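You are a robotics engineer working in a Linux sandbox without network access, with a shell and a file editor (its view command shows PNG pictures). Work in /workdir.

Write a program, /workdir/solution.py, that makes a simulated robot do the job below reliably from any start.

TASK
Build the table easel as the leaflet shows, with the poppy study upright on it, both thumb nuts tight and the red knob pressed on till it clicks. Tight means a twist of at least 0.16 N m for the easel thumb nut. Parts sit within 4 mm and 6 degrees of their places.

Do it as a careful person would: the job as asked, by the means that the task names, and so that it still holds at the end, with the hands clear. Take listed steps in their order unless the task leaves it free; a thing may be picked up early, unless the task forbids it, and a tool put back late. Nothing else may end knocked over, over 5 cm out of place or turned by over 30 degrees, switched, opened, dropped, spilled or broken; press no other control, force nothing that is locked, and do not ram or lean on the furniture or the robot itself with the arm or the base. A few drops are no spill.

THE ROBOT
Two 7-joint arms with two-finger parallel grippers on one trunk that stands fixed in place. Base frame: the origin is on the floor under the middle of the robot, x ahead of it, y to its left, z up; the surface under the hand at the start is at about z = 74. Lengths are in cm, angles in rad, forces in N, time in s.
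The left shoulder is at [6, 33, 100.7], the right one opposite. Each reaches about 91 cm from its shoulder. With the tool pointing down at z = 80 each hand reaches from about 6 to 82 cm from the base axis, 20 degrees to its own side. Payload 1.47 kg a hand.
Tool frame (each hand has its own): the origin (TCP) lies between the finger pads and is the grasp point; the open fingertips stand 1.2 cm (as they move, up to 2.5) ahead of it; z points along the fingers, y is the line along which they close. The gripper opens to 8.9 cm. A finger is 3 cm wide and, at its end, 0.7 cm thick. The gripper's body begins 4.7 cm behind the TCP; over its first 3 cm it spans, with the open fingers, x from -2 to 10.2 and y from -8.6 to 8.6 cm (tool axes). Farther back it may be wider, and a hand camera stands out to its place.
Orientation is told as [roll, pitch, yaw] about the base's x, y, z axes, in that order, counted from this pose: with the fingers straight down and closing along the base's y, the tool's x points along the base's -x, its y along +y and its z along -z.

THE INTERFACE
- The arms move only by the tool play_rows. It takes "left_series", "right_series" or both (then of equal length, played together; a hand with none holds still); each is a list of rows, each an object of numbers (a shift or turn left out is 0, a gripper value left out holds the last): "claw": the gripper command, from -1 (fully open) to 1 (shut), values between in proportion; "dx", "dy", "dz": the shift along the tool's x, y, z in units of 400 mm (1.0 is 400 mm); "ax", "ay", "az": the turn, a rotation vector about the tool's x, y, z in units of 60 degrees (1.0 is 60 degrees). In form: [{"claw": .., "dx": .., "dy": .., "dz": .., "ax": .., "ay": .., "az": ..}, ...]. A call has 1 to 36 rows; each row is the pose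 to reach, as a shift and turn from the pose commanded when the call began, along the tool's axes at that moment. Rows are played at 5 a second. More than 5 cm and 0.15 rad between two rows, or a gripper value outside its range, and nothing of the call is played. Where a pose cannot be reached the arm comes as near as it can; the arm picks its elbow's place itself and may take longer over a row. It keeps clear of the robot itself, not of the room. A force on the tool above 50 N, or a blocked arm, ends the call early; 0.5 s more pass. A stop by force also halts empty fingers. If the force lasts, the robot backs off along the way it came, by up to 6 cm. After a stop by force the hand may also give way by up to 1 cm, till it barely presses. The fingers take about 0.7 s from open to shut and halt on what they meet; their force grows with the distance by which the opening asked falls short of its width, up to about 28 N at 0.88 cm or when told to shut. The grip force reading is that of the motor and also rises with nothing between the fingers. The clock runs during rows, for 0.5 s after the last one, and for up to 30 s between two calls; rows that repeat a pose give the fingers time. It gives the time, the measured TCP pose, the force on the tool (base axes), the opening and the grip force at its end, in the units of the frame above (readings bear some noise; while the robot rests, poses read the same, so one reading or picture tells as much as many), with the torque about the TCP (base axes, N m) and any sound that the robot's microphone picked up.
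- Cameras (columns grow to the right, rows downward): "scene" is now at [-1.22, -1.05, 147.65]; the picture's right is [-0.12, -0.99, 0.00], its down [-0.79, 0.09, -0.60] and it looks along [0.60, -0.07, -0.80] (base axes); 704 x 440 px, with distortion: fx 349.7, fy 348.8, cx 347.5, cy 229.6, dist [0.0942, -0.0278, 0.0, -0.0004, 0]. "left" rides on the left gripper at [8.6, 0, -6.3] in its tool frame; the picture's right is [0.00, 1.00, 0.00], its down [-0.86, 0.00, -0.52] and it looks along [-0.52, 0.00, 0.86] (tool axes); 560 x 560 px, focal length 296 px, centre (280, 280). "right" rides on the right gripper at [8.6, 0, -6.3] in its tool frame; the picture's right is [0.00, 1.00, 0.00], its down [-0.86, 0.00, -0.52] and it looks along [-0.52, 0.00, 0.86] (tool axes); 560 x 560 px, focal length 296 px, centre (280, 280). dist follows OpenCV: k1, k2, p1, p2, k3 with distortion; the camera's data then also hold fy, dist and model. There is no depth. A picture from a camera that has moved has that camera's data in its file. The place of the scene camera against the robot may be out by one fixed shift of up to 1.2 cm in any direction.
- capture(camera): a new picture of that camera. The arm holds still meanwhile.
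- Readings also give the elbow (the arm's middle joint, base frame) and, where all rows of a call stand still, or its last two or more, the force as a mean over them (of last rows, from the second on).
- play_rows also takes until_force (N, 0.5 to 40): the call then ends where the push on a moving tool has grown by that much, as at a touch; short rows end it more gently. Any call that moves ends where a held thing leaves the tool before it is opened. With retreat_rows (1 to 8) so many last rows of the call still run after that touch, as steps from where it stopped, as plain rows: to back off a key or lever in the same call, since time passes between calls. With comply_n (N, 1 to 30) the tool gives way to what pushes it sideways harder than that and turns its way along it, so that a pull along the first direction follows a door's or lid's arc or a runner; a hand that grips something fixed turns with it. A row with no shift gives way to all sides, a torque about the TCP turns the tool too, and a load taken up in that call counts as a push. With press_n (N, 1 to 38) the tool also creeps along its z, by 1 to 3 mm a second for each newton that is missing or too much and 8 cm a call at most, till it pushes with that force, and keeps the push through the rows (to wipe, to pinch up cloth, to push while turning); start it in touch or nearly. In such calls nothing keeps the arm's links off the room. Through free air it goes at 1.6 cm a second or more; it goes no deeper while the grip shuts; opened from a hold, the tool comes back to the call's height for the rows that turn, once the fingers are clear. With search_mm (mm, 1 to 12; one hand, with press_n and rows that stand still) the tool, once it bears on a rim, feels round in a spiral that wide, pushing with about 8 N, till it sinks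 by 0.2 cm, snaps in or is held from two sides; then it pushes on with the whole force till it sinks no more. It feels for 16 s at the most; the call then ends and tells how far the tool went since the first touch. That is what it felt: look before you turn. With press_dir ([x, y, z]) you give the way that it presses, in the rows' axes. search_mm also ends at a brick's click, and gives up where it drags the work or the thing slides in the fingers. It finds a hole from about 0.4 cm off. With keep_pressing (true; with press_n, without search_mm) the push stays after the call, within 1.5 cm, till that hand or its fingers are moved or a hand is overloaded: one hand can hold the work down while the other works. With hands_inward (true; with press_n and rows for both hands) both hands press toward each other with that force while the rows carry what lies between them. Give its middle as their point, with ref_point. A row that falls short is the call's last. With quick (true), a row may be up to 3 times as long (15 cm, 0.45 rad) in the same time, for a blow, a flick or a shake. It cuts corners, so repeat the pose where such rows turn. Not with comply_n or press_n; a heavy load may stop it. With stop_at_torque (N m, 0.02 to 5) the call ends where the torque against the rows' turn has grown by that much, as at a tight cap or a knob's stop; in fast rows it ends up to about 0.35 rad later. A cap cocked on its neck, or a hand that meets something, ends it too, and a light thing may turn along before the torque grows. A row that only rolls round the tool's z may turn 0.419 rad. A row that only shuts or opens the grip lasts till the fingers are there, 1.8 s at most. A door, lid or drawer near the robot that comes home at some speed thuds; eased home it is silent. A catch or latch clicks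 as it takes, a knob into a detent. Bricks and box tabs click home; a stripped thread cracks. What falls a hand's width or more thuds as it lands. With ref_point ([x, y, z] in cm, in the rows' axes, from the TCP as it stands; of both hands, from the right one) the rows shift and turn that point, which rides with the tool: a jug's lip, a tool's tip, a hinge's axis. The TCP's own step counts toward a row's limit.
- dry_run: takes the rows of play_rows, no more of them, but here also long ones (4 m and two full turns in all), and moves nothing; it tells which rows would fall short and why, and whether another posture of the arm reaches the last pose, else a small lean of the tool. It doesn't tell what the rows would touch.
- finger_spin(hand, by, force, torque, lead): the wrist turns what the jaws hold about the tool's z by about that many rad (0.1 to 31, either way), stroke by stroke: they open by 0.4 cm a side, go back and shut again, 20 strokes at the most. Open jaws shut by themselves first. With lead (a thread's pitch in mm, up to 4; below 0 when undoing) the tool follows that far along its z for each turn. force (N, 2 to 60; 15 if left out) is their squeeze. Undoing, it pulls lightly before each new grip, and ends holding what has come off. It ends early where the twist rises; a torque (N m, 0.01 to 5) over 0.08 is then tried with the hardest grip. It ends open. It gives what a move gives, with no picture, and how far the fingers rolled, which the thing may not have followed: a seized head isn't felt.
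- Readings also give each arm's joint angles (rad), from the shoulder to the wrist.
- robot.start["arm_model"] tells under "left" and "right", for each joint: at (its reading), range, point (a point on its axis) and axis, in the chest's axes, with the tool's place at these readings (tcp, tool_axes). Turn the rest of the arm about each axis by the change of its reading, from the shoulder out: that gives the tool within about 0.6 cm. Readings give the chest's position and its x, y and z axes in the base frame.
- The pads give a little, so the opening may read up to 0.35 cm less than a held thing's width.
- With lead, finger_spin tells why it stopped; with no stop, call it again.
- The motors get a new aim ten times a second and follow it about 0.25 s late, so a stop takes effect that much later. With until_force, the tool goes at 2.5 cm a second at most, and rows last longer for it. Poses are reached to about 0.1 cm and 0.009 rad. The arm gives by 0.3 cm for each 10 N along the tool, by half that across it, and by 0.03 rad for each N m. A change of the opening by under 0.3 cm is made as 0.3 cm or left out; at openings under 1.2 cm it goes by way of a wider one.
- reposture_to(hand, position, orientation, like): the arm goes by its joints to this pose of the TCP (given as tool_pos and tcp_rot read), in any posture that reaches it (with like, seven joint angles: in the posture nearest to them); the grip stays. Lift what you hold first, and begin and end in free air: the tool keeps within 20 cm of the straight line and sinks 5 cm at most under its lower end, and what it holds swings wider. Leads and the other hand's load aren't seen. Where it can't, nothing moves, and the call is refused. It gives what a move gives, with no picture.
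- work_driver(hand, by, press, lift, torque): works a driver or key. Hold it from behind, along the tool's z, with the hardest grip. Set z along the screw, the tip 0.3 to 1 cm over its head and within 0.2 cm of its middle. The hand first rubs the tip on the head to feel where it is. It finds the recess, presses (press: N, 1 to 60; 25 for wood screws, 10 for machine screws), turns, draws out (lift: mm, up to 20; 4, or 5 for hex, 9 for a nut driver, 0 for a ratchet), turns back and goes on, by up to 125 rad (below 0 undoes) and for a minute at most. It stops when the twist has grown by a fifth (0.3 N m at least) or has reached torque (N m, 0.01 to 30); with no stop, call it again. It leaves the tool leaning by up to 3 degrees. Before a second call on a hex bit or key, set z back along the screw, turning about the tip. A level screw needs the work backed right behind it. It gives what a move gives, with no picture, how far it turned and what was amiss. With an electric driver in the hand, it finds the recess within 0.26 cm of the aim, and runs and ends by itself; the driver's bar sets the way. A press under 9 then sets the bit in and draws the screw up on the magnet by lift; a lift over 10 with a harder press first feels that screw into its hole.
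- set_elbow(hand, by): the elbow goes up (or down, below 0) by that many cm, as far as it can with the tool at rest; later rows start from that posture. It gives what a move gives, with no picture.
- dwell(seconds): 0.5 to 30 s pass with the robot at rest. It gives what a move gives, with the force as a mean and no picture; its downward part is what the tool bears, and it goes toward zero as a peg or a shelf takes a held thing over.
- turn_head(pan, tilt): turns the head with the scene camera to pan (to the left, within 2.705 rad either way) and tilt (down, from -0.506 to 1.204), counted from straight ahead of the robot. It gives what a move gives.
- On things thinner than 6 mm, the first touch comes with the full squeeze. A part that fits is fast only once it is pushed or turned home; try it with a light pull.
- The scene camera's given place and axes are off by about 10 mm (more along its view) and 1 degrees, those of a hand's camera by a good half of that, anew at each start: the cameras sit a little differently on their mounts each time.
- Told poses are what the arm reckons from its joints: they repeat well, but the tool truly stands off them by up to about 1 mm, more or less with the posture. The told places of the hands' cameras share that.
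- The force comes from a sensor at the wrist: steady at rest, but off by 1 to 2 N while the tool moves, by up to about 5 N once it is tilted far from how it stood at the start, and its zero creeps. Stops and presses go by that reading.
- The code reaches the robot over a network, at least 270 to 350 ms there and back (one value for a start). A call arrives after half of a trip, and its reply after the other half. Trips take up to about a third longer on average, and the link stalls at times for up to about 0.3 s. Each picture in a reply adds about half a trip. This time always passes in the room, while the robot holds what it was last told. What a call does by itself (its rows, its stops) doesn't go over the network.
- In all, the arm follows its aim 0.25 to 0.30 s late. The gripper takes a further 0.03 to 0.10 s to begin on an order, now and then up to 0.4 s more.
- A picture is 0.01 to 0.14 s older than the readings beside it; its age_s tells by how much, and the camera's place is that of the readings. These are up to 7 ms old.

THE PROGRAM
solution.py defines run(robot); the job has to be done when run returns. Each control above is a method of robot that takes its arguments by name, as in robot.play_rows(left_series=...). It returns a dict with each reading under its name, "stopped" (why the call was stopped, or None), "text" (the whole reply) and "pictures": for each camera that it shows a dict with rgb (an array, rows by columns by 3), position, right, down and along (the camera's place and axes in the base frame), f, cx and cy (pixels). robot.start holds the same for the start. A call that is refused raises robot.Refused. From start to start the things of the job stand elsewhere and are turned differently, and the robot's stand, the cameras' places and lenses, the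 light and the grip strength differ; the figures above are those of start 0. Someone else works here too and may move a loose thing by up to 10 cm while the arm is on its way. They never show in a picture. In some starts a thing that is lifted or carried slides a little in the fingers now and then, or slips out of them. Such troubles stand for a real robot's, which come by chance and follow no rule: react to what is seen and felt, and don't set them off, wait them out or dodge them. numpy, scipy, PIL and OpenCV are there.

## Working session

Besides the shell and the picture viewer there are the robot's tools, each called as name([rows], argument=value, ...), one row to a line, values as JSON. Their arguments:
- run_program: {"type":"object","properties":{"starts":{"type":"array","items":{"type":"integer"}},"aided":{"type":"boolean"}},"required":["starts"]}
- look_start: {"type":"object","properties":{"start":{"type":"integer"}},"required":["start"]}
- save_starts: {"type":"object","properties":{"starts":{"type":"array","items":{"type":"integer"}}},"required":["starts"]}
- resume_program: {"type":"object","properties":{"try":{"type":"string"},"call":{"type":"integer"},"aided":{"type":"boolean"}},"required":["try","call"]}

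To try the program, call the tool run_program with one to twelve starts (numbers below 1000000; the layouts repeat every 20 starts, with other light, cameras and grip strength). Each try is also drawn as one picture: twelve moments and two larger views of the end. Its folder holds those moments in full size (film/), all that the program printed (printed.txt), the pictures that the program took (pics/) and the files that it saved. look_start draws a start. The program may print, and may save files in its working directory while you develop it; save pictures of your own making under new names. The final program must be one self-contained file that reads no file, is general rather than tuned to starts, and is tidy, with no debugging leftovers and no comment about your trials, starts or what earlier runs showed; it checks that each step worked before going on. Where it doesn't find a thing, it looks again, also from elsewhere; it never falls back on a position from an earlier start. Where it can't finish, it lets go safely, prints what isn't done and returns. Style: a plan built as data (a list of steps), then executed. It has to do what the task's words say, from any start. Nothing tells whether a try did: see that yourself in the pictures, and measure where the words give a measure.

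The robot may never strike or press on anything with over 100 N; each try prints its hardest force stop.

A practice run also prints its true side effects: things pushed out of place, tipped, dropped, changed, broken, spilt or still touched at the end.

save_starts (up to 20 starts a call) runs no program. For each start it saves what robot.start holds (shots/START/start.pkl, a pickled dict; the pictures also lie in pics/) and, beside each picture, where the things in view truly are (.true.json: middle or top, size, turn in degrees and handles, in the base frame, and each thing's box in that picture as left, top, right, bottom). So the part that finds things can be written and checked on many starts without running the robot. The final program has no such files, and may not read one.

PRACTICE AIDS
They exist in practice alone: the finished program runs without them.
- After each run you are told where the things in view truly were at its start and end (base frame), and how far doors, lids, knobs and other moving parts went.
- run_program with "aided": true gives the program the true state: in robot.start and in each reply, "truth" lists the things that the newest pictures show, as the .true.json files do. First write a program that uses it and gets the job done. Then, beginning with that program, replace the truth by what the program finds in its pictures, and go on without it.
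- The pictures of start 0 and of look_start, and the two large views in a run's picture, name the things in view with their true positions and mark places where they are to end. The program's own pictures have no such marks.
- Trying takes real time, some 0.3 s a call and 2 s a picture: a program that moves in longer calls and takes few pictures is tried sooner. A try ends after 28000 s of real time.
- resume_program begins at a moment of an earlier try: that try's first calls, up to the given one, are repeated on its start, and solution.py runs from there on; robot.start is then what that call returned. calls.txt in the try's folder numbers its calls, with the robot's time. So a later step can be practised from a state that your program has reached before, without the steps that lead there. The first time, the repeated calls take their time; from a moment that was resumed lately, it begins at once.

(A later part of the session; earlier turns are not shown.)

View /workdir/v/s.png

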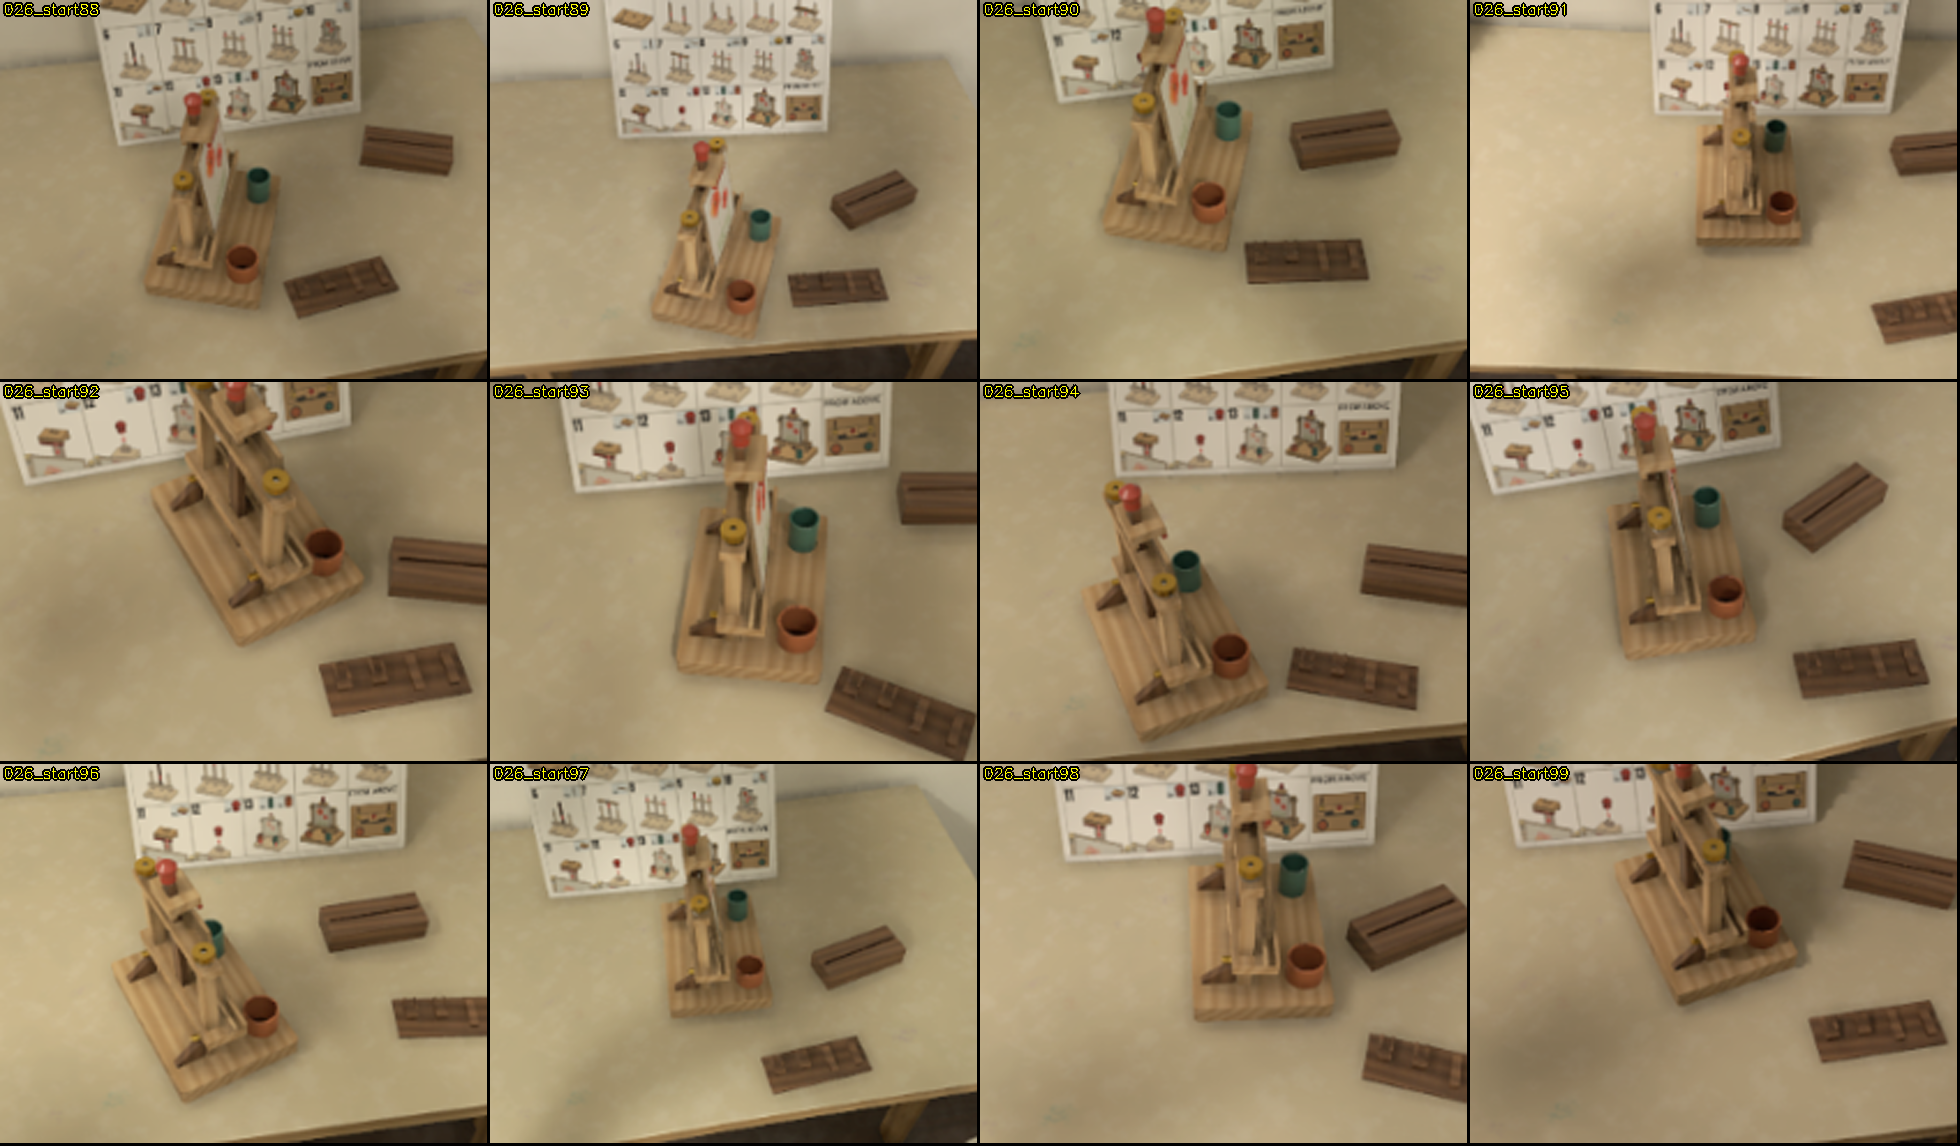

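```bash
cd /workdir; cat > v/seat.py <<'E'
import re,glob,sys,numpy as np,collections
np.set_printoptions(precision=3,suppress=True,linewidth=200)
D=collections.defaultdict(list)
for f in sorted(glob.glob('runs/02[256]_*/dbg.txt')):
    last={}
    for l in open(f):
        m=re.search(r'seated (.*?) \[(.*?)\] share (\S+)',l)
        if m: last[m[1]]=np.array(m[2].split(),float)
    for k,v in last.items(): D[k].append((f[5:17],v))
for k,L in D.items():
    A=np.array([v for _,v in L]); d=np.linalg.norm(A[:,:3],axis=1); a=np.degrees(np.linalg.norm(A[:,3:],axis=1))
    print(f'{k:16s}',len(L),'mean',A.mean(0),'max cm %.2f (%s) max deg %.1f (%s)'%(d.max(),L[d.argmax()][0],a.max(),L[a.argmax()][0]))
for k in ('right pin','left pin'):
    print(k,[(n[4:].strip('/d'),round(v[1],2),round(np.degrees(v[3]),1),round(np.degrees(v[5]),1)) for n,v in D[k] if abs(v[1])>0.12 or np.linalg.norm(v[3:])>0.06])
E
python3 v/seat.py; grep -n "STEP right pin" -A75 runs/026_start92/dbg.txt | grep -v "measured\|viewpoints\|reposture" | cut -c1-170 | head -70
```

```text
right upright    36 mean [ 0.015 -0.009 -0.022 -0.004 -0.     0.001] max cm 0.12 (022_start70/) max deg 1.3 (022_start70/)
left upright     36 mean [-0.002 -0.01  -0.031 -0.003  0.    -0.001] max cm 0.09 (022_start74/) max deg 1.1 (026_start94/)
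right brace      36 mean [ 0.     0.017  0.015 -0.009  0.003  0.005] max cm 0.06 (022_start71/) max deg 1.3 (026_start97/)
left brace       36 mean [-0.01   0.016  0.016 -0.008 -0.001  0.011] max cm 0.07 (022_start66/) max deg 1.6 (025_start83/)
right pin        35 mean [ 0.01   0.002  0.005 -0.001  0.     0.001] max cm 0.10 (025_start86/) max deg 1.0 (025_start85/)
left pin         34 mean [ 0.009 -0.002  0.01   0.     0.    -0.   ] max cm 0.14 (025_start85/) max deg 1.1 (022_start69/)
ledge            33 mean [ 0.004 -0.028 -0.032  0.051  0.    -0.   ] max cm 0.11 (025_start78/) max deg 4.2 (026_start94/)
mast             33 mean [ 0.006 -0.005  0.026  0.003 -0.     0.005] max cm 0.11 (026_start88/) max deg 5.3 (025_start82/)
cross rail       33 mean [ 0.013  0.005 -0.056  0.001 -0.002  0.001] max cm 0.13 (025_start81/) max deg 2.3 (026_start99/)
right washer     33 mean [ 0.002 -0.011 -0.036 -0.     0.002  0.   ] max cm 0.09 (022_start72/) max deg 0.7 (026_start89/)
left washer      33 mean [ 0.024 -0.013 -0.034  0.001  0.002  0.   ] max cm 0.09 (022_start72/) max deg 0.7 (025_start87/)
right thumb nut  33 mean [ 0.006 -0.004 -0.023  0.004  0.004  0.   ] max cm 0.08 (025_start80/) max deg 1.3 (022_start73/)
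left thumb nut   33 mean [ 0.02  -0.024 -0.031  0.007  0.006  0.   ] max cm 0.11 (022_start67/) max deg 1.4 (025_start76/)
poppy study      32 mean [ 0.017 -0.052 -0.033 -0.02  -0.001  0.002] max cm 0.17 (025_start82/) max deg 1.9 (025_start78/)
top clamp        32 mean [ 0.015 -0.034 -0.066 -0.047 -0.002  0.001] max cm 0.12 (022_start75/) max deg 3.8 (022_start68/)
red knob         32 mean [ 0.022  0.017  0.037 -0.     0.004  0.   ] max cm 0.11 (026_start88/) max deg 1.2 (025_start80/)
water pot        32 mean [ 0.01  -0.     0.001  0.002  0.002  0.   ] max cm 0.06 (025_start79/) max deg 0.9 (022_start68/)
brush beaker     32 mean [ 0.005 -0.     0.024  0.003  0.005  0.   ] max cm 0.10 (026_start96/) max deg 0.9 (026_start94/)
right pin []
left pin [('start85', np.float64(-0.14), np.float64(-0.1), np.float64(-0.1))]
921: 334  647.0 ==== STEP right pin
922- 334  647.0 grasp pin left 1 1.380 [ 26.294 -20.755  77.623]
929- 340  662.6 off by [0.169 0.002]
930- 341  665.5    left play_rows None force [ 0.5  0.2 -0.4] opening 1.750
931- 342  668.4    left play_rows None force [ 0.5  0.4 -0.6] opening 1.750
932- 343  668.4 still there 53 0.849 #185
933- 344  670.3    left play_rows None force [ 0.7  0.6 -0.6] opening 0.760
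934- 345  671.9    left play_rows None force [ 0.2  0.5 -0.7] opening 0.760
937- 346  671.9 in hand [-0.053 -0.    -0.015 -0.002 -0.063 -0.008]
938- 346  671.9 seating left 3.150 [0 -6.400 0]
944- 350  677.5 in hand [-0.053 -0.011  0.055  0.001  0.055  0.007]
945- 350  677.5 line up [[-0.069 -2.888 -0.054]] [ 0.011  0.    -0.003]
946- 351  681.9    left play_rows None force [ 0.6  0.1 -0.7] opening 0.760
947- 351  681.9 pushed -0.510 of -0.450
951- 353  681.9 in hand [-0.002 -0.033  0.007 -0.001  0.002 -0.002]
952- 353  681.9 line up [[0.024 -0.476 -0.087]] [-0.007 -0.004  0.014]
953- 354  686.9    left play_rows None force [ 0.3  0.1 -1.2] opening 0.760
954- 354  686.9 pushed 0.560 of 0.600
955- 355  689.0    left play_rows None force [ 0.1  0.1 -0.9] opening 0.760
956- 355  689.0 pushed 1.000 of 1.000
958- 357  689.0 in hand [-0.007 -0.039  0.002 -0.001 -0.001 -0.002]
959- 357  689.0 line up [[-0.014 0.983 -0.053]] [0.001 0.004 0.007]
960- 358  692.5    left play_rows None force [ 0.4  0.1 -1. ] opening 0.760
961- 358  692.5 pushed 2.840 of 2.900
962- 359  694.7    left play_rows None force [ 0.6  0.3 -1.1] opening 0.760
963- 359  694.7 pushed 3.320 of 3.400
964- 359  694.7 left 0.080
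965- 360  696.0    left play_rows None force [ 0.4  0.4 -0.5] opening 1.750
966- 361  697.7    left play_rows None force [ 0.5  0.4 -0.8] opening 1.750
967- 362  699.4    left play_rows None force [ 0.3  0.1 -0.8] opening 8.880
970- 364  699.4 seated right pin [ 0.043 -0.038 -0.041  0.006  0.     0.007] share 0.821 True True
971- 364  699.4 STATE right pin
972- 364  699.4 ==== STEP left pin
973- 364  699.4 grasp pin right 1 3.350 [ 26.142 -17.035  77.627]
983- 373  718.3 off by [0.112 0.026]
984- 374  720.1    right play_rows None force [ 0.9  0.2 -0.1] opening 1.750
985- 375  723.0    right play_rows None force [0.9 0.1 0.2] opening 1.750
986- 376  723.0 still there 54 0.803 #197
987- 377  724.8    right play_rows None force [ 0.9 -0.2  0.1] opening 0.760
988- 378  726.6    right play_rows None force [0.8 0.  0.1] opening 0.760
992- 379  726.6 in hand [-0.077  0.052 -0.043 -0.001  0.002 -0.006]
993- 379  726.6 seating right 0.900 [0 -6.400 0]
```

```bash
cd /workdir; cat rp.py; cat r14.py; cat sh.py | head -40; grep -n "STEP ledge" -A75 runs/026_start92/dbg.txt | grep -v "measured\|viewpoints\|reposture" | cut -c1-170 | head -60
```

```text
"""replay helpers: rebuilds views from a run's log"""
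from dev import *
VERB=[1]
def LOG(*a):
    if VERB[0]: print(*[np.round(x,3).tolist() if isinstance(x,(float,np.ndarray,np.floating)) else x for x in a])
def SHOW(*a): return ''
exec(compile(source(),'all.py','exec')); open('all.py','w').write(source())
class Replay:
    class Refused(Exception): pass
    def __init__(s,d):
        s.d=d if d.startswith('runs') else 'runs/'+d; s.o=log(s.d); s.start=s.o[0][3]; s.L={e[0]:e for e in s.o}
        if 'left' not in s.start.get('pictures',{}): s.start['pictures']={k:dict(position=[0,0,0],right=X,down=Y,along=Z) for k in('left','right')}
        s.b=Builder(s)
        for a in s.b.arms:
            if gap(a.mount.T,CAMERA)[0]>5: a.mount.T=a.mount.nominal=a.mount.home=CAMERA
    def state(s,name):
        st=pickle.load(open(f'{s.d}/state_{name}.pkl','rb')); b=s.b; sc=b.scene
        for t,(c,g,o,seat) in zip(sc.things,st['things']):
            t.carrier=sc.base if c=='base' else None; t.offset=o; t.seat=seat
            if g is not None: t.guess=Guess(g[1]); t.guess.T=g[0]
        sc.top,sc.bare,sc.near_edge,b.site=st['top'],st['bare'],st['edge'],st['site']
        sc.rate_cells()
        b.built={k:sc.things[i] for k,i in st['built'].items()}
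        for a,T in zip(b.arms,st['mounts']): a.mount.T=T if abs(T[:3,3]).max()>5 else a.mount.nominal@T
        s.at(st['call']); return b
    def at(s,n):
        e=[e for e in s.o if e[0]<=n and isinstance(e[3],dict) and 'left_tool_pos' in e[3]][-1]
        for a in s.b.arms: a.read(e[3]); a.aim=a.tool
    def capture(s,camera): return {'pictures':{camera:picture(s.d,s.L[s.n])}}
    def view(s,n):
        s.at(n); s.n=n; arm=s.b.arms[s.L[n][2]['camera']=='right']; v=arm.capture(s.b.other(arm)); v.call=n; v.side=arm.side; return v
    def captures(s,a=0,b=1e9): return [e[0] for e in s.o if e[1]=='capture' and a<=e[0]<=b]
from rp import *
import rp
VERB[0]=0
for run in sys.argv[1:]:
    R=Replay(run); B=R.state('stock'); sc=B.scene; n=pickle.load(open(f'{R.d}/state_stock.pkl','rb'))['call']
    out=[]
    rp.LOG=lambda *a: out.append(np.round(a[1:],2).tolist()) if a[0]=='faces' else None
    st=sc.every('study')[0]; sc.face(st,[R.view(k) for k in R.captures(0,n)])
    if os.path.exists(f'{R.d}/state_poppy_study.pkl'):
        B=R.state('poppy_study'); n=pickle.load(open(f'{R.d}/state_poppy_study.pkl','rb'))['call']
        sc.face(st,[R.view(k) for k in R.captures(n-1,n)])
    print(run,out,end='; ',flush=True)
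"""sh.py rundir n [n...] : overlays of measurement numbers (show.pkl) -> v/s.png ; options -s scale -f (full frame)"""
from dev import *
a=sys.argv[1:]; scale=3; full='-f' in a; a=[x for x in a if x!='-f']; raw='-r' in a; a=[x for x in a if x!='-r']; box=None
if '-s' in a: i=a.index('-s'); scale=float(a[i+1]); del a[i:i+2]
if '-b' in a: i=a.index('-b'); box=int(a[i+1]); del a[i:i+2]
ims=[];labs=[]
for x in a:
    if not x.lstrip('c').isdigit():
        d=x if x.startswith('runs') else 'runs/'+x; L={e[0]:e for e in log(d)}; S={}
        if os.path.exists(d+'/show.pkl'):
            f=open(d+'/show.pkl','rb')
            while 1:
                try: n,o=pickle.load(f); S[n]=o
                except Exception: break
        continue
    for call,ss in (S[int(x)] if x.isdigit() else [(int(x[1:]),[])]):
        im=cv2.imread(L[call][3]['file']); im=cv2.resize(im,None,fx=scale,fy=scale,interpolation=cv2.INTER_CUBIC); im=(255*(im/255.)**.8).astype(np.uint8).copy()
        for px,miss,trust in ss if not raw else []:
            for p,m,t in zip(px,miss,trust): cv2.circle(im,tuple(np.round(((p+.5)*scale-.5)*16).astype(int)),14,(0,255,0) if abs(m)<1.2 and t>.3 else (0,0,255),-1,cv2.LINE_AA,4)
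        if not ss and x.isdigit() and not full: continue
        if ss and not full:
            p=ss[0][0]; lo=p.min(0)-35; hi=p.max(0)+35
            if box: c=(lo+hi)/2; lo=c-box/2; hi=c+box/2
            lo=(np.maximum(lo,0)*scale).astype(int); hi=(hi*scale).astype(int); im=im[lo[1]:hi[1],lo[0]:hi[0]]
        ims.append(im); labs.append(f'{d[5:]} #{x} c{call}')
tile(ims,'v/s.png',1700,labs)
1033: 403  763.9 ==== STEP ledge
1034- 403  763.9 grasp ledge right 0 0.260 [34.971  7.295 76.653]
1039- 407  772.7 off by [0.089 0.004]
1040- 408  774.9    right play_rows None force [ 0.3  0.1 -0.1] opening 6.470
1041- 409  777.8    right play_rows None force [ 0.4  0.1 -0.1] opening 6.470
1042- 410  777.8 still there 525 0.893 #209
1043- 411  780.2    right play_rows None force [ 0.  -0.5  1.6] opening 5.080
1044- 412  781.9    right play_rows None force [ 0.9  0.2 -0.9] opening 5.080
1046- 413  781.9 in hand [ 0.     0.08  -0.014  0.005 -0.004  0.01 ]
1047- 413  781.9 seating right 0.220 [0 0 16]
1055- 420  798.5    right play_rows None force [ 0.5  0.  -0.9] opening 5.080
1057- 422  798.5 in hand [-0.016  0.072 -0.008  0.004  0.002  0.01 ]
1058- 422  798.5 line up [[-0.088 -3.463 3.643] [-0.088 -3.521 3.537]] [-0.004 -0.007  0.004]
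1059- 423  803.5    right play_rows None force [ 0.8  0.3 -0.9] opening 5.080
1060- 423  803.5 pushed -0.450 of -0.450
1064- 425  803.5 in hand [-0.031  0.071  0.     0.002  0.001  0.01 ]
1065- 425  803.5 line up [[-0.050 0.111 0.413] [-0.050 0.017 0.374]] [-0.005 -0.003  0.006]
1066- 426  809.0    right play_rows None force [ 0.5  0.2 -0.8] opening 5.080
1067- 426  809.0 pushed 0.610 of 0.600
1068- 427  815.1    right play_rows None force [ 0.8 -0.1 -0.8] opening 5.080
1069- 427  815.1 pushed 9.300 of 9.300
1070- 428  817.1    right play_rows None force [ 0.6  0.  -0.7] opening 5.080
1071- 428  817.1 pushed 9.800 of 9.800
1072- 428  817.1 left -0.002
1073- 429  818.4    right play_rows None force [0.5 0.  0.1] opening 6.530
1074- 430  819.9    right play_rows None force [0.6 0.2 0. ] opening 6.530
1075- 431  821.2    right play_rows None force [0.6 0.2 0.2] opening 8.880
1078- 433  821.2 seated ledge [-0.012 -0.032 -0.01   0.064  0.002  0.001] share 0.913 True True
1079- 433  821.2 STATE ledge
1080- 433  821.2 ==== STEP mast
1081- 433  821.2 grasp mast right 0 0.080 [34.132 18.115 76.888]
1088- 439  834.1 off by [0.112 0.001]
1089- 440  836.3    right play_rows None force [ 0.  -0.4  0. ] opening 3.400
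1090- 441  839.2    right play_rows None force [-0.2 -0.4  0.3] opening 3.400
1091- 442  839.2 still there 174 0.948 #218
1092- 443  841.3    right play_rows None force [-0.2 -0.6  0.4] opening 2.010
1093- 444  842.9    right play_rows None force [-0.1 -0.2 -0.4] opening 2.010
1095- 445  842.9 in hand [-0.049  0.017  0.028  0.002 -0.008  0.003]
1096- 445  842.9 seating right 0.500 [0 0 10.700]
1102- 450  854.4 in hand [-0.054  0.023  0.191  0.021 -0.005 -0.   ]
1103- 450  854.4 line up [[-0.071 0.266 3.251]] [0.006 0.008 0.015]
1104- 451  858.0    right play_rows None force [-0.5 -0.5 -1.4] opening 2.010
1105- 451  858.0 pushed -0.460 of -0.450
1107- 453  858.0 in hand [ 0.012  0.026  0.162  0.019 -0.007 -0.   ]
1108- 453  858.0 line up [[0.047 -0.011 0.624]] [ 0.001 -0.002 -0.004]
```

```bash
cd /workdir; cat > r15.py <<'E'
"""follows the pins' place along their holes through the later steps"""
from rp import *
VERB[0]=0
names=[s.name.replace(' ','_') for s in PLAN][6:]
for run in sys.argv[1:]:
    R=Replay(run); prev=None; print(run)
    for name in names:
        f=f'{R.d}/state_{name}.pkl'
        if not os.path.exists(f): break
        n=pickle.load(open(f,'rb'))['call']; B=R.state(name); sc=B.scene
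        caps=R.captures(prev or n-3,n)[-7:]; prev=n
        out=[]
        for side,x in SIDES:
            pin=B.built[side+' pin']; res=[]
            for k in caps:
                v=R.view(k); s=sc.sightings(pin,[v])
                if len(s[0])<8: continue
                keep=pin.guess.T; kb=sc.base.guess.T
                sc.base.doubt(1); sb=sc.sightings(sc.base,[v])
                up=B.built[side+' upright']; up.doubt(1); su=sc.sightings(up,[v]); ku=up.guess.T
                fit(sb+su,[sc.base.guess,up.guess],[(sc.base.guess,sc.base.guess.cov)])
                # scan along the axis
                best=[]
                for d in np.arange(-.8,.81,.05):
                    T=shift(x,2+d,FOOT+5.6); g=Guess(T,(0.03,0.02,0.03),0.02); s=Sighting(v,pin.shape,sc.base.chain+[g],sc.sightings(pin,[v])[0].blockers)
                    if len(s)<6: continue
                    fit([s],[g],reaches=(1.5,)); best.append((support([s]),d))
                if best: m=max(best); res.append((k,round(m[1],2),round(m[0],2),len(s)))
                sc.base.guess.T=kb; up.guess.T=ku
            out.append([(k,float(d),float(s)) for k,d,s,_ in res if s>.75])
        print(f'  {name:16s}',*out,flush=True)
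E
timeout 560 python3 r15.py 026_start92
```

```text
026_start92
  left_pin         [] [(402, 0.05, 0.84), (403, 0.05, 0.78)]
  ledge            [(422, -0.35, 0.83), (425, -0.35, 0.83)] [(422, -0.2, 0.87), (425, -0.2, 0.92), (432, -0.4, 1.0)]
  mast             [(467, -0.25, 0.79)] [(460, 0.05, 0.81), (467, -0.7, 0.81)]
  cross_rail       [] []
  right_washer     [(518, -0.15, 0.83), (521, -0.2, 0.86), (528, -0.15, 0.83)] [(521, -0.05, 1.0)]
  left_washer      [] [(546, 0.0, 0.86)]
  right_thumb_nut  [(572, -0.4, 0.92), (575, -0.3, 0.92), (582, -0.4, 0.92)] [(571, -0.1, 0.83), (572, -0.2, 1.0), (575, -0.2, 1.0), (582, -0.2, 1.0)]
  left_thumb_nut   [(596, -0.4, 0.91), (599, -0.4, 0.91), (607, -0.4, 0.92)] [(596, -0.15, 1.0), (599, -0.3, 1.0), (607, -0.1, 1.0)]
  poppy_study      [(626, -0.75, 0.76), (632, -0.75, 0.82)] [(623, -0.15, 0.79), (626, -0.1, 0.79), (632, -0.1, 0.88)]
  top_clamp        [] []
  red_knob         [] []
  water_pot        [] []
  brush_beaker     [] []
```

```bash
cd /workdir; sed -n '964,1033p' runs/026_start92/dbg.txt | grep -v viewpoints | cut -c1-190; grep -n "#18[5-9]\|#19[0-6]" runs/026_start92/dbg.txt | cut -c1-200
```

```text
 359  694.7 left 0.080
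 360  696.0    left play_rows None force [ 0.4  0.4 -0.5] opening 1.750
 361  697.7    left play_rows None force [ 0.5  0.4 -0.8] opening 1.750
 362  699.4    left play_rows None force [ 0.3  0.1 -0.8] opening 8.880
 364  699.4 measured [[base [254 0] 1.000]] 1.000 #194
 364  699.4 measured [[pin [28 0] 0.820] [base [256 0] 0.990]] 1.000 #195
 364  699.4 seated right pin [ 0.043 -0.038 -0.041  0.006  0.     0.007] share 0.821 True True
 364  699.4 STATE right pin
 364  699.4 ==== STEP left pin
 364  699.4 grasp pin right 1 3.350 [ 26.142 -17.035  77.627]
 365  703.0    left reposture_to None force [ 0.4  0.5 -0.5] opening 8.880
 366  704.9    left reposture_to None force [ 0.2  0.3 -0.7] opening 8.880
 367  707.5    left reposture_to None force [ 0.4  0.2 -0.8] opening 8.880
 368  710.0    right reposture_to None force [ 0.7 -1.3  0.7] opening 8.880
 369  711.8    right reposture_to None force [ 1.7 -1.2  0.9] opening 8.880
 370  714.3    right reposture_to None force [ 2.  -0.9  0. ] opening 8.880
 371  716.8    right reposture_to None force [ 1.3 -0.1  0. ] opening 8.880
 372  718.3    right reposture_to None force [ 0.9 -0.4 -0.1] opening 8.880
 373  718.3 measured [[pin [50] 0.860]] 1.000 #196
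 373  718.3 off by [0.112 0.026]
 374  720.1    right play_rows None force [ 0.9  0.2 -0.1] opening 1.750
 375  723.0    right play_rows None force [0.9 0.1 0.2] opening 1.750
 376  723.0 still there 54 0.803 #197
 377  724.8    right play_rows None force [ 0.9 -0.2  0.1] opening 0.760
 378  726.6    right play_rows None force [0.8 0.  0.1] opening 0.760
 379  726.6 measured [[pin [20] 0.650]] 1.000 #198
 379  726.6 measured [[pin [18] 0.610]] 3.000 #199
 379  726.6 measured [[pin [19] 0.790]] 9.000 #200
 379  726.6 in hand [-0.077  0.052 -0.043 -0.001  0.002 -0.006]
 379  726.6 seating right 0.900 [0 -6.400 0]
 380  730.1    right reposture_to None force [ 1.2 -0.1 -1. ] opening 0.760
 381  730.1 refused reposture_to it found no way there; nothing moved
 382  730.1 refused reposture_to it found no way there; nothing moved
 383  732.3    right reposture_to None force [ 1.4  0.3 -0.7] opening 0.760
 384  733.8    right reposture_to None force [ 1.7 -0.3  0.2] opening 0.760
 385  735.6    right reposture_to None force [1.5 0.1 0. ] opening 0.760
 386  738.5    right reposture_to None force [-1.2 -1.1 -0.1] opening 0.760
 386  738.5 no way: there is no clear way for the left arm
 387  742.9    left reposture_to None force [ 0.1  0.6 -0.5] opening 8.880
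 389  742.9 measured [[pin [20 36] 0.820] [upright [20 212] 0.980] [base [130 223] 0.980]] 1.000 #201
 389  742.9 measured [[pin [20 38] 0.840] [upright [20 212] 0.970] [base [130 223] 0.980]] 3.000 #202
 389  742.9 in hand [-0.095  0.083  0.004 -0.    -0.    -0.004]
 389  742.9 line up [[0.000 -3.023 0.062]] [ 0.004  0.003 -0.005]
 390  746.8    right play_rows None force [-1.  -1.1 -0.4] opening 0.760
 390  746.8 pushed -0.420 of -0.450
 392  746.8 measured [[pin [20 37] 0.880] [upright [17 212] 0.940] [base [166 187] 0.960]] 1.000 #203
 392  746.8 in hand [-0.112  0.104 -0.031 -0.     0.003 -0.003]
 392  746.8 line up [[-0.022 -0.457 0.050]] [0.001 0.002 0.003]
 393  751.3    right play_rows None force [-0.9 -0.8 -0.3] opening 0.760
 393  751.3 pushed 0.610 of 0.600
 394  753.2    right play_rows None force [-1.  -1.3 -0.3] opening 0.760
 394  753.2 pushed 1.010 of 1.000
 396  753.2 measured [[pin [17 19] 0.830] [upright [14 210] 0.950] [base [189 160] 0.970]] 1.000 #204
 396  753.2 measured [[pin [17 19] 0.860] [upright [14 210] 0.950] [base [189 160] 0.970]] 3.000 #205
 396  753.2 in hand [-0.087  0.105 -0.001 -0.     0.    -0.002]
 396  753.2 line up [[0.030 1.004 -0.000]] [-0.001  0.001  0.002]
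 397  756.9    right play_rows None force [-1.2 -1.2 -0.2] opening 0.760
 397  756.9 pushed 2.930 of 2.900
 398  759.0    right play_rows None force [-1.1 -1.2 -0.4] opening 0.760
 398  759.0 pushed 3.340 of 3.400
 398  759.0 left 0.061
 399  760.3    right play_rows None force [-1.  -1.1 -0.3] opening 1.750
 400  762.2    right play_rows None force [-1.2 -1.3 -0.2] opening 1.750
 401  763.9    right play_rows None force [-1.3 -0.8 -0.1] opening 8.880
 403  763.9 measured [[base [225 212] 0.970]] 1.000 #206
 403  763.9 measured [[pin [43 27] 0.850] [base [224 211] 0.980]] 1.000 #207
 403  763.9 seated left pin [-0.012  0.037  0.023  0.001  0.     0.011] share 0.852 True True
 403  763.9 STATE left pin
 403  763.9 ==== STEP ledge
932: 343  668.4 still there 53 0.849 #185
935: 346  671.9 measured [[pin [20] 0.800]] 1.000 #186
936: 346  671.9 measured [[pin [21] 0.950]] 3.000 #187
942: 350  677.5 measured [[pin [21 0] 0.760] [upright [27 0] 0.930] [base [140 0] 1.000]] 1.000 #188
943: 350  677.5 measured [[pin [25 0] 1.000] [upright [27 0] 0.930] [base [140 0] 1.000]] 3.000 #189
948: 353  681.9 measured [[pin [28 0] 0.960] [upright [17 0] 0.880] [base [176 0] 1.000]] 1.000 #190
949: 353  681.9 measured [[pin [28 0] 0.960] [upright [17 0] 0.880] [base [172 0] 1.000]] 3.000 #191
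950: 353  681.9 measured [[pin [28 0] 0.960] [upright [17 0] 0.940] [base [176 0] 1.000]] 9.000 #192
957: 357  689.0 measured [[pin [22 0] 0.910] [upright [29 0] 1.000] [base [203 0] 1.000]] 1.000 #193
968: 364  699.4 measured [[base [254 0] 1.000]] 1.000 #194
969: 364  699.4 measured [[pin [28 0] 0.820] [base [256 0] 0.990]] 1.000 #195
982: 373  718.3 measured [[pin [50] 0.860]] 1.000 #196
```

```bash
cd /workdir; python3 sh.py 026_start92 187 189 192 193 195 207 -s 4 -b 130; sed -n '938,944p' runs/026_start92/dbg.txt | cut -c1-200
```

```text
 346  671.9 seating left 3.150 [0 -6.400 0]
 347  674.8    left reposture_to None force [ 0.3  0.4 -0.6] opening 0.760
 348  677.5    left reposture_to None force [ 0.4  0.1 -0.3] opening 0.760
 348  677.5 viewpoints 33 1 [4.26]
 350  677.5 measured [[pin [21 0] 0.760] [upright [27 0] 0.930] [base [140 0] 1.000]] 1.000 #188
 350  677.5 measured [[pin [25 0] 1.000] [upright [27 0] 0.930] [base [140 0] 1.000]] 3.000 #189
 350  677.5 in hand [-0.053 -0.011  0.055  0.001  0.055  0.007]
```

View /workdir/v/s.png

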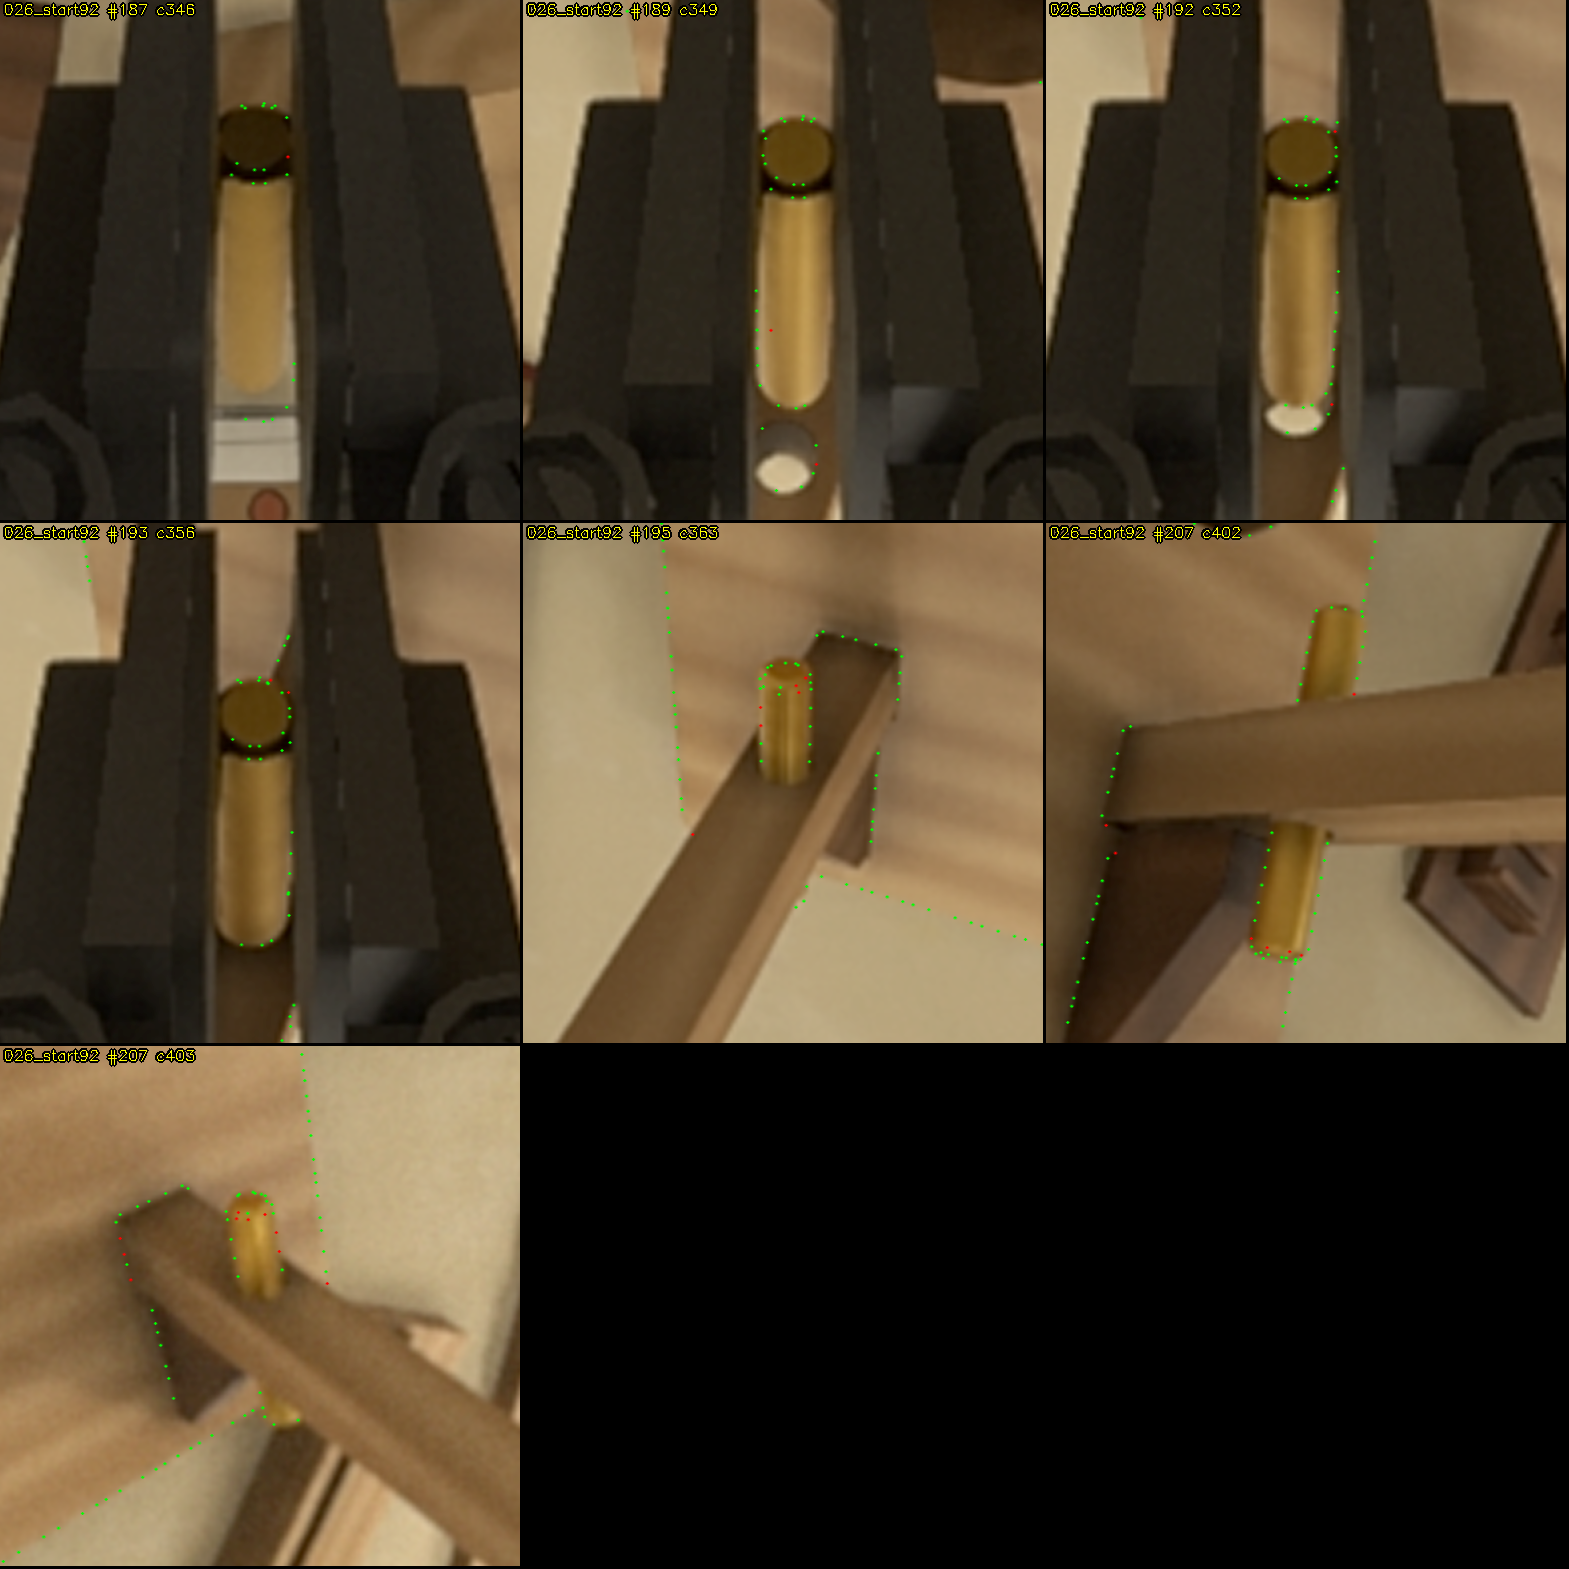

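```bash
cd /workdir; grep -n "STEP left pin" -A60 runs/026_start94/dbg.txt | grep -v "reposture" | cut -c1-170 | sed '/STEP ledge/q'; timeout 500 python3 r15.py 026_start94
```

```text
437: 236  427.9 ==== STEP left pin
438- 236  427.9 grasp pin right 0 1.390 [ 44.28  -16.376  77.579]
441- 239  435.0 measured [[pin [49] 0.940]] 1.000 #68
442- 239  435.0 off by [0.088 0.004]
443- 240  437.2    right play_rows None force [ 0.1 -1.2 -1. ] opening 1.770
444- 241  440.1    right play_rows None force [-0.1 -1.  -1.4] opening 1.770
445- 242  440.1 still there 46 0.739 #69
446- 243  441.9    right play_rows None force [-0.1 -1.  -1.3] opening 0.800
447- 244  443.6    right play_rows None force [-0.1 -1.  -1.7] opening 0.800
448- 245  443.6 measured [[pin [21] 0.950]] 1.000 #70
449- 245  443.6 in hand [-0.014 -0.001 -0.013  0.002 -0.005  0.004]
450- 245  443.6 seating right 1.100 [0 -6.400 0]
453- 247  450.9 viewpoints 92 31 [1.935 1.982 2.216]
456- 251  455.3 measured [[pin [23 25] 0.880] [upright [9 181] 0.960] [base [218 207] 0.980]] 1.000 #71
457- 251  455.3 in hand [-0.002 -0.021 -0.017  0.001 -0.004  0.001]
458- 251  455.3 line up [[0.096 -2.914 0.038]] [ 0.001  0.    -0.   ]
459- 252  458.5    right play_rows None force [-0.3 -0.9 -1.5] opening 0.800
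460- 252  458.5 pushed -0.420 of -0.450
461- 254  458.5 measured [[pin [20 15] 0.940] [upright [6 179] 0.960] [base [246 209] 0.980]] 1.000 #72
462- 254  458.5 in hand [-0.018 -0.018 -0.004  0.002 -0.     0.004]
463- 254  458.5 line up [[0.002 -0.372 -0.015]] [-0.003  0.    -0.004]
464- 255  463.0    right play_rows stopped in row 11 (right hand): the force on the tool changed by as much as was asked; the commanded pose now lies on the row's line, a
465- 255  463.0 pushed 0.420 of 0.600
466- 256  464.6    right play_rows None force [ 0.1 -0.7 -1.4] opening 0.800
467- 256  464.6 pushed 0.660 of 0.700
468- 257  466.5    right play_rows None force [ 0.1 -1.  -1.2] opening 0.800
469- 257  466.5 pushed 0.950 of 1.000
470- 259  466.5 measured [[pin [20 11] 0.940] [upright [6 179] 0.940] [base [262 207] 0.990]] 1.000 #73
471- 259  466.5 in hand [-0.017 -0.022 -0.003 -0.    -0.     0.   ]
472- 259  466.5 line up [[0.087 0.958 0.030]] [-0.003  0.    -0.   ]
473- 260  470.0    right play_rows None force [ 0.1 -0.7 -1.2] opening 0.800
474- 260  470.0 pushed 2.880 of 2.900
475- 261  472.3    right play_rows None force [ 0.  -0.9 -1.4] opening 0.800
476- 261  472.3 pushed 3.360 of 3.400
477- 261  472.3 left 0.041
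478- 262  473.6    right play_rows None force [ 0.  -1.  -1.3] opening 1.800
479- 263  475.1    right play_rows None force [ 0.4 -1.2 -1.6] opening 1.800
480- 264  476.8    right play_rows None force [ 0.  -1.  -1.4] opening 8.840
481- 266  476.8 measured [[base [209 278] 0.980]] 1.000 #74
482- 266  476.8 measured [[pin [30 27] 0.820] [base [207 279] 0.980]] 1.000 #75
483- 266  476.8 seated left pin [ 0.038 -0.069  0.007  0.012  0.    -0.003] share 0.825 True True
484- 266  476.8 STATE left pin
485- 266  476.8 ==== STEP ledge
026_start94
  left_pin         [(265, 0.05, 0.77), (266, 0.0, 0.87)] [(265, -0.2, 0.89), (266, -0.05, 0.85)]
  ledge            [(282, -0.15, 0.92), (285, -0.1, 0.92), (292, -0.3, 0.83)] [(285, 0.25, 0.76), (292, -0.45, 0.83)]
  mast             [] []
  cross_rail       [(372, -0.2, 0.92), (375, -0.2, 0.97), (378, -0.2, 0.92), (385, -0.2, 0.98)] [(372, -0.1, 0.92), (375, -0.05, 0.93), (378, -0.1, 1.0), (385, -0.2, 1.0)]
  right_washer     [] []
  left_washer      [] []
  right_thumb_nut  [(459, -0.2, 0.98), (462, -0.2, 1.0)] [(459, -0.35, 0.92), (462, -0.2, 1.0)]
  left_thumb_nut   [(487, 0.05, 0.92), (490, -0.05, 0.79)] [(487, -0.35, 1.0), (490, -0.4, 0.93), (503, -0.35, 0.83)]
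  poppy_study      [(516, -0.15, 0.92), (519, -0.2, 0.92), (525, -0.2, 0.88)] [(516, -0.65, 0.85), (519, -0.65, 0.85), (525, -0.2, 0.82)]
  top_clamp        [] []
  red_knob         [(567, -0.3, 1.0), (570, -0.35, 0.92), (576, -0.25, 1.0)] [(567, -0.45, 0.9), (570, -0.45, 0.9), (576, -0.45, 0.91)]
  water_pot        [] []
  brush_beaker     [] []
```

```bash
cd /workdir; cat > v/pintruth.py <<'E'
import sys; sys.path.insert(0,'/workdir')
from dev import *
import re,collections
runs=sys.argv[1:]
for r in runs:
    f=open(f'runs/{r}/log.pkl','rb'); o=[]
    while 1:
        try: o.append(pickle.load(f))
        except Exception: break
    steps=[(int(l.split()[0]),l.split('STEP')[1].strip()) for l in open(f'runs/{r}/dbg.txt') if '==== STEP' in l]
    D=collections.OrderedDict(); base=None; shown=False
    for n,name,k,rep in o:
        if not isinstance(rep,dict) or not rep.get('truth'): continue
        tr=rep['truth']
        if r==runs[0] and not shown: print(tr[0]); shown=True
        st=[s for c,s in steps if c<n]; st=st[-1] if st else ''
        b=[t for t in tr if t['name']=='easel base']
        if not b: continue
        b=b[0]; yaw=np.radians(b.get('turn',b.get('turn_deg',0))); c,s=np.cos(yaw),np.sin(yaw); m=np.array(b['middle'])
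        for t in tr:
            if t['name']=='shelf pin' and abs(t['middle'][2]-80.4)<.2:
                d=np.array(t['middle'])-m; x,y=c*d[0]+s*d[1],-s*d[0]+c*d[1]-2
                if abs(abs(x)-7.5)<.4: D.setdefault(('R' if x>0 else 'L'),collections.OrderedDict()).setdefault(st,[]).append(y)
    print(r)
    for side,v in D.items(): print('  ',side,' '.join(f"{k.split()[-1][:4]}:{x[-1]:+.2f}" for k,x in v.items()))
E
python3 v/pintruth.py 023_start1{00,01,02,03,04,05,06,07,08,09,10,11}
```

```text
{'name': 'easel base', 'centre': [67.9, -10.3, 75.4], 'size': [23.0, 16.0, 2.8], 'yaw': -70.0, 'tilt': 0, 'foot_top_z': [74.0, 76.8]}Traceback (most recent call last):
  File "/workdir/v/pintruth.py", line 19, in <module>
    b=b[0]; yaw=np.radians(b.get('turn',b.get('turn_deg',0))); c,s=np.cos(yaw),np.sin(yaw); m=np.array(b['middle'])
                                                                                                       ~^^^^^^^^^^
KeyError: 'middle'
```

```bash
cd /workdir; sed -i "s/b.get('turn',b.get('turn_deg',0))/b['yaw']/; s/'middle'/'centre'/g" v/pintruth.py; python3 v/pintruth.py 023_start1{00,01,02,03,04,05,06,07,08,09,10,11}
```

```text
{'name': 'easel base', 'centre': [67.9, -10.3, 75.4], 'size': [23.0, 16.0, 2.8], 'yaw': -70.0, 'tilt': 0, 'foot_top_z': [74.0, 76.8]}
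023_start100
   R pin:+0.29 pin:+0.29 ledg:+0.09 mast:+0.19 rail:+0.19 wash:+0.07 wash:+0.07 nut:+0.07 nut:+0.17 stud:+0.17 clam:+0.17 knob:+0.17 pot:+0.17 beak:+0.17
   L pin:-0.13 ledg:-0.33 mast:-0.23 rail:-0.23 wash:-0.17 wash:-0.17 nut:-0.27 nut:-0.17 stud:-0.17 clam:-0.17 knob:-0.17 pot:-0.17 beak:-0.17
023_start101
   R pin:-0.14 pin:-0.14 ledg:-0.24 mast:-0.14 rail:-0.14 wash:-0.14 wash:-0.14 nut:-0.14
   L pin:-0.00 ledg:-0.00 mast:-0.00 rail:-0.00 wash:-0.00 wash:-0.00 nut:-0.10
023_start102
   R pin:+0.12 pin:+0.12 ledg:+0.02 mast:+0.12 rail:+0.12 wash:+0.12 wash:+0.12 nut:+0.02 nut:+0.02 stud:+0.03 clam:+0.03 knob:+0.02 pot:+0.03 beak:+0.03
   L pin:-0.21 ledg:-0.31 mast:-0.21 rail:-0.21 wash:-0.21 wash:-0.21 nut:-0.31 nut:-0.21 stud:-0.21 clam:-0.21 knob:-0.21 pot:-0.21 beak:-0.21
023_start103
   R pin:+0.03 pin:+0.03 ledg:+0.03 mast:+0.03 rail:+0.03 wash:+0.03 wash:+0.03 nut:+0.03 nut:+0.03
   L pin:-0.03 ledg:-0.13 mast:-0.13 rail:-0.13 wash:-0.13 wash:-0.13 nut:-0.13 nut:-0.13
023_start104
   R pin:-0.02 pin:-0.02 ledg:-0.12 mast:-0.02 rail:-0.02 wash:-0.02 wash:-0.02 nut:-0.02 nut:-0.02 stud:-0.02 clam:-0.02 knob:-0.02 pot:-0.02 beak:-0.02
   L pin:+0.03 ledg:-0.07 mast:+0.03 rail:+0.03 wash:+0.03 wash:+0.03 nut:-0.17 nut:-0.07 stud:-0.07 clam:-0.07 knob:-0.07 pot:-0.07 beak:-0.07
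023_start105
   R pin:+0.15 pin:+0.15 ledg:+0.05 mast:+0.15 rail:+0.15 wash:+0.15 wash:+0.15 nut:+0.15 nut:+0.15 stud:+0.05 clam:+0.05 knob:+0.05 pot:+0.05 beak:+0.05
   L pin:-0.04 ledg:-0.04 mast:+0.06 rail:+0.06 wash:+0.06 wash:+0.06 nut:-0.04 nut:-0.04 stud:-0.04 clam:-0.14 knob:-0.14 pot:-0.04 beak:-0.04
023_start106
   R pin:-0.04 pin:-0.04 ledg:-0.16 mast:-0.04 rail:-0.04 wash:-0.04 wash:-0.04 nut:+0.05 nut:-0.04 stud:-0.04 clam:+0.05 knob:-0.04 pot:+0.05 beak:+0.05
   L pin:+0.12 ledg:+0.02 mast:+0.14 rail:+0.14 wash:+0.14 wash:+0.14 nut:+0.02 nut:+0.02 stud:+0.02 clam:+0.12 knob:+0.02 pot:+0.12 beak:+0.12
023_start107
   R pin:+0.06 pin:+0.06 ledg:+0.16
023_start108
   R pin:+0.14 pin:+0.14 ledg:+0.01 mast:+0.14 rail:+0.14 wash:+0.14 wash:+0.14 nut:+0.14 nut:+0.05 stud:+0.01 clam:+0.01 knob:+0.14 pot:+0.14 beak:+0.14
   L pin:-0.15 ledg:-0.28 mast:-0.15 rail:-0.15 wash:-0.15 wash:-0.15 nut:-0.15 nut:-0.24 stud:-0.24 clam:-0.24 knob:-0.24 pot:-0.24 beak:-0.24
023_start109
   R pin:+0.06 pin:+0.14 ledg:+0.14 mast:+0.09 rail:+0.09 wash:+0.09 wash:+0.09 nut:+0.06 nut:+0.06 stud:+0.06 clam:+0.06 knob:+0.06 pot:+0.06 beak:-0.04
   L pin:+0.13 ledg:+0.13 mast:+0.21 rail:+0.21 wash:+0.21 wash:+0.21 nut:+0.31 nut:+0.28 stud:+0.28 clam:+0.31 knob:+0.31 pot:+0.31 beak:+0.31
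023_start110
   R pin:+0.03 pin:+0.03 ledg:-0.19 mast:-0.16 rail:-0.16 wash:-0.16 wash:-0.16 nut:-0.10 nut:-0.19 stud:-0.10 clam:-0.10 knob:-0.10 pot:-0.10 beak:-0.10
   L pin:+0.08 ledg:-0.11 mast:-0.01 rail:-0.01 wash:-0.01 wash:-0.01 nut:-0.11 nut:-0.11 stud:-0.11 clam:-0.11 knob:-0.01 pot:-0.01 beak:-0.01
023_start111
   R pin:-0.17 pin:-0.17 ledg:-0.17 mast:+0.03 rail:+0.03 wash:+0.03 wash:+0.03 nut:+0.03 nut:+0.13 stud:+0.13 clam:+0.13 knob:+0.13 pot:+0.23
   L pin:-0.10 ledg:-0.20 mast:-0.10 rail:-0.10 wash:-0.10 wash:-0.10 nut:-0.10 nut:-0.10 stud:-0.10 clam:-0.10 knob:-0.10 pot:-0.10
```

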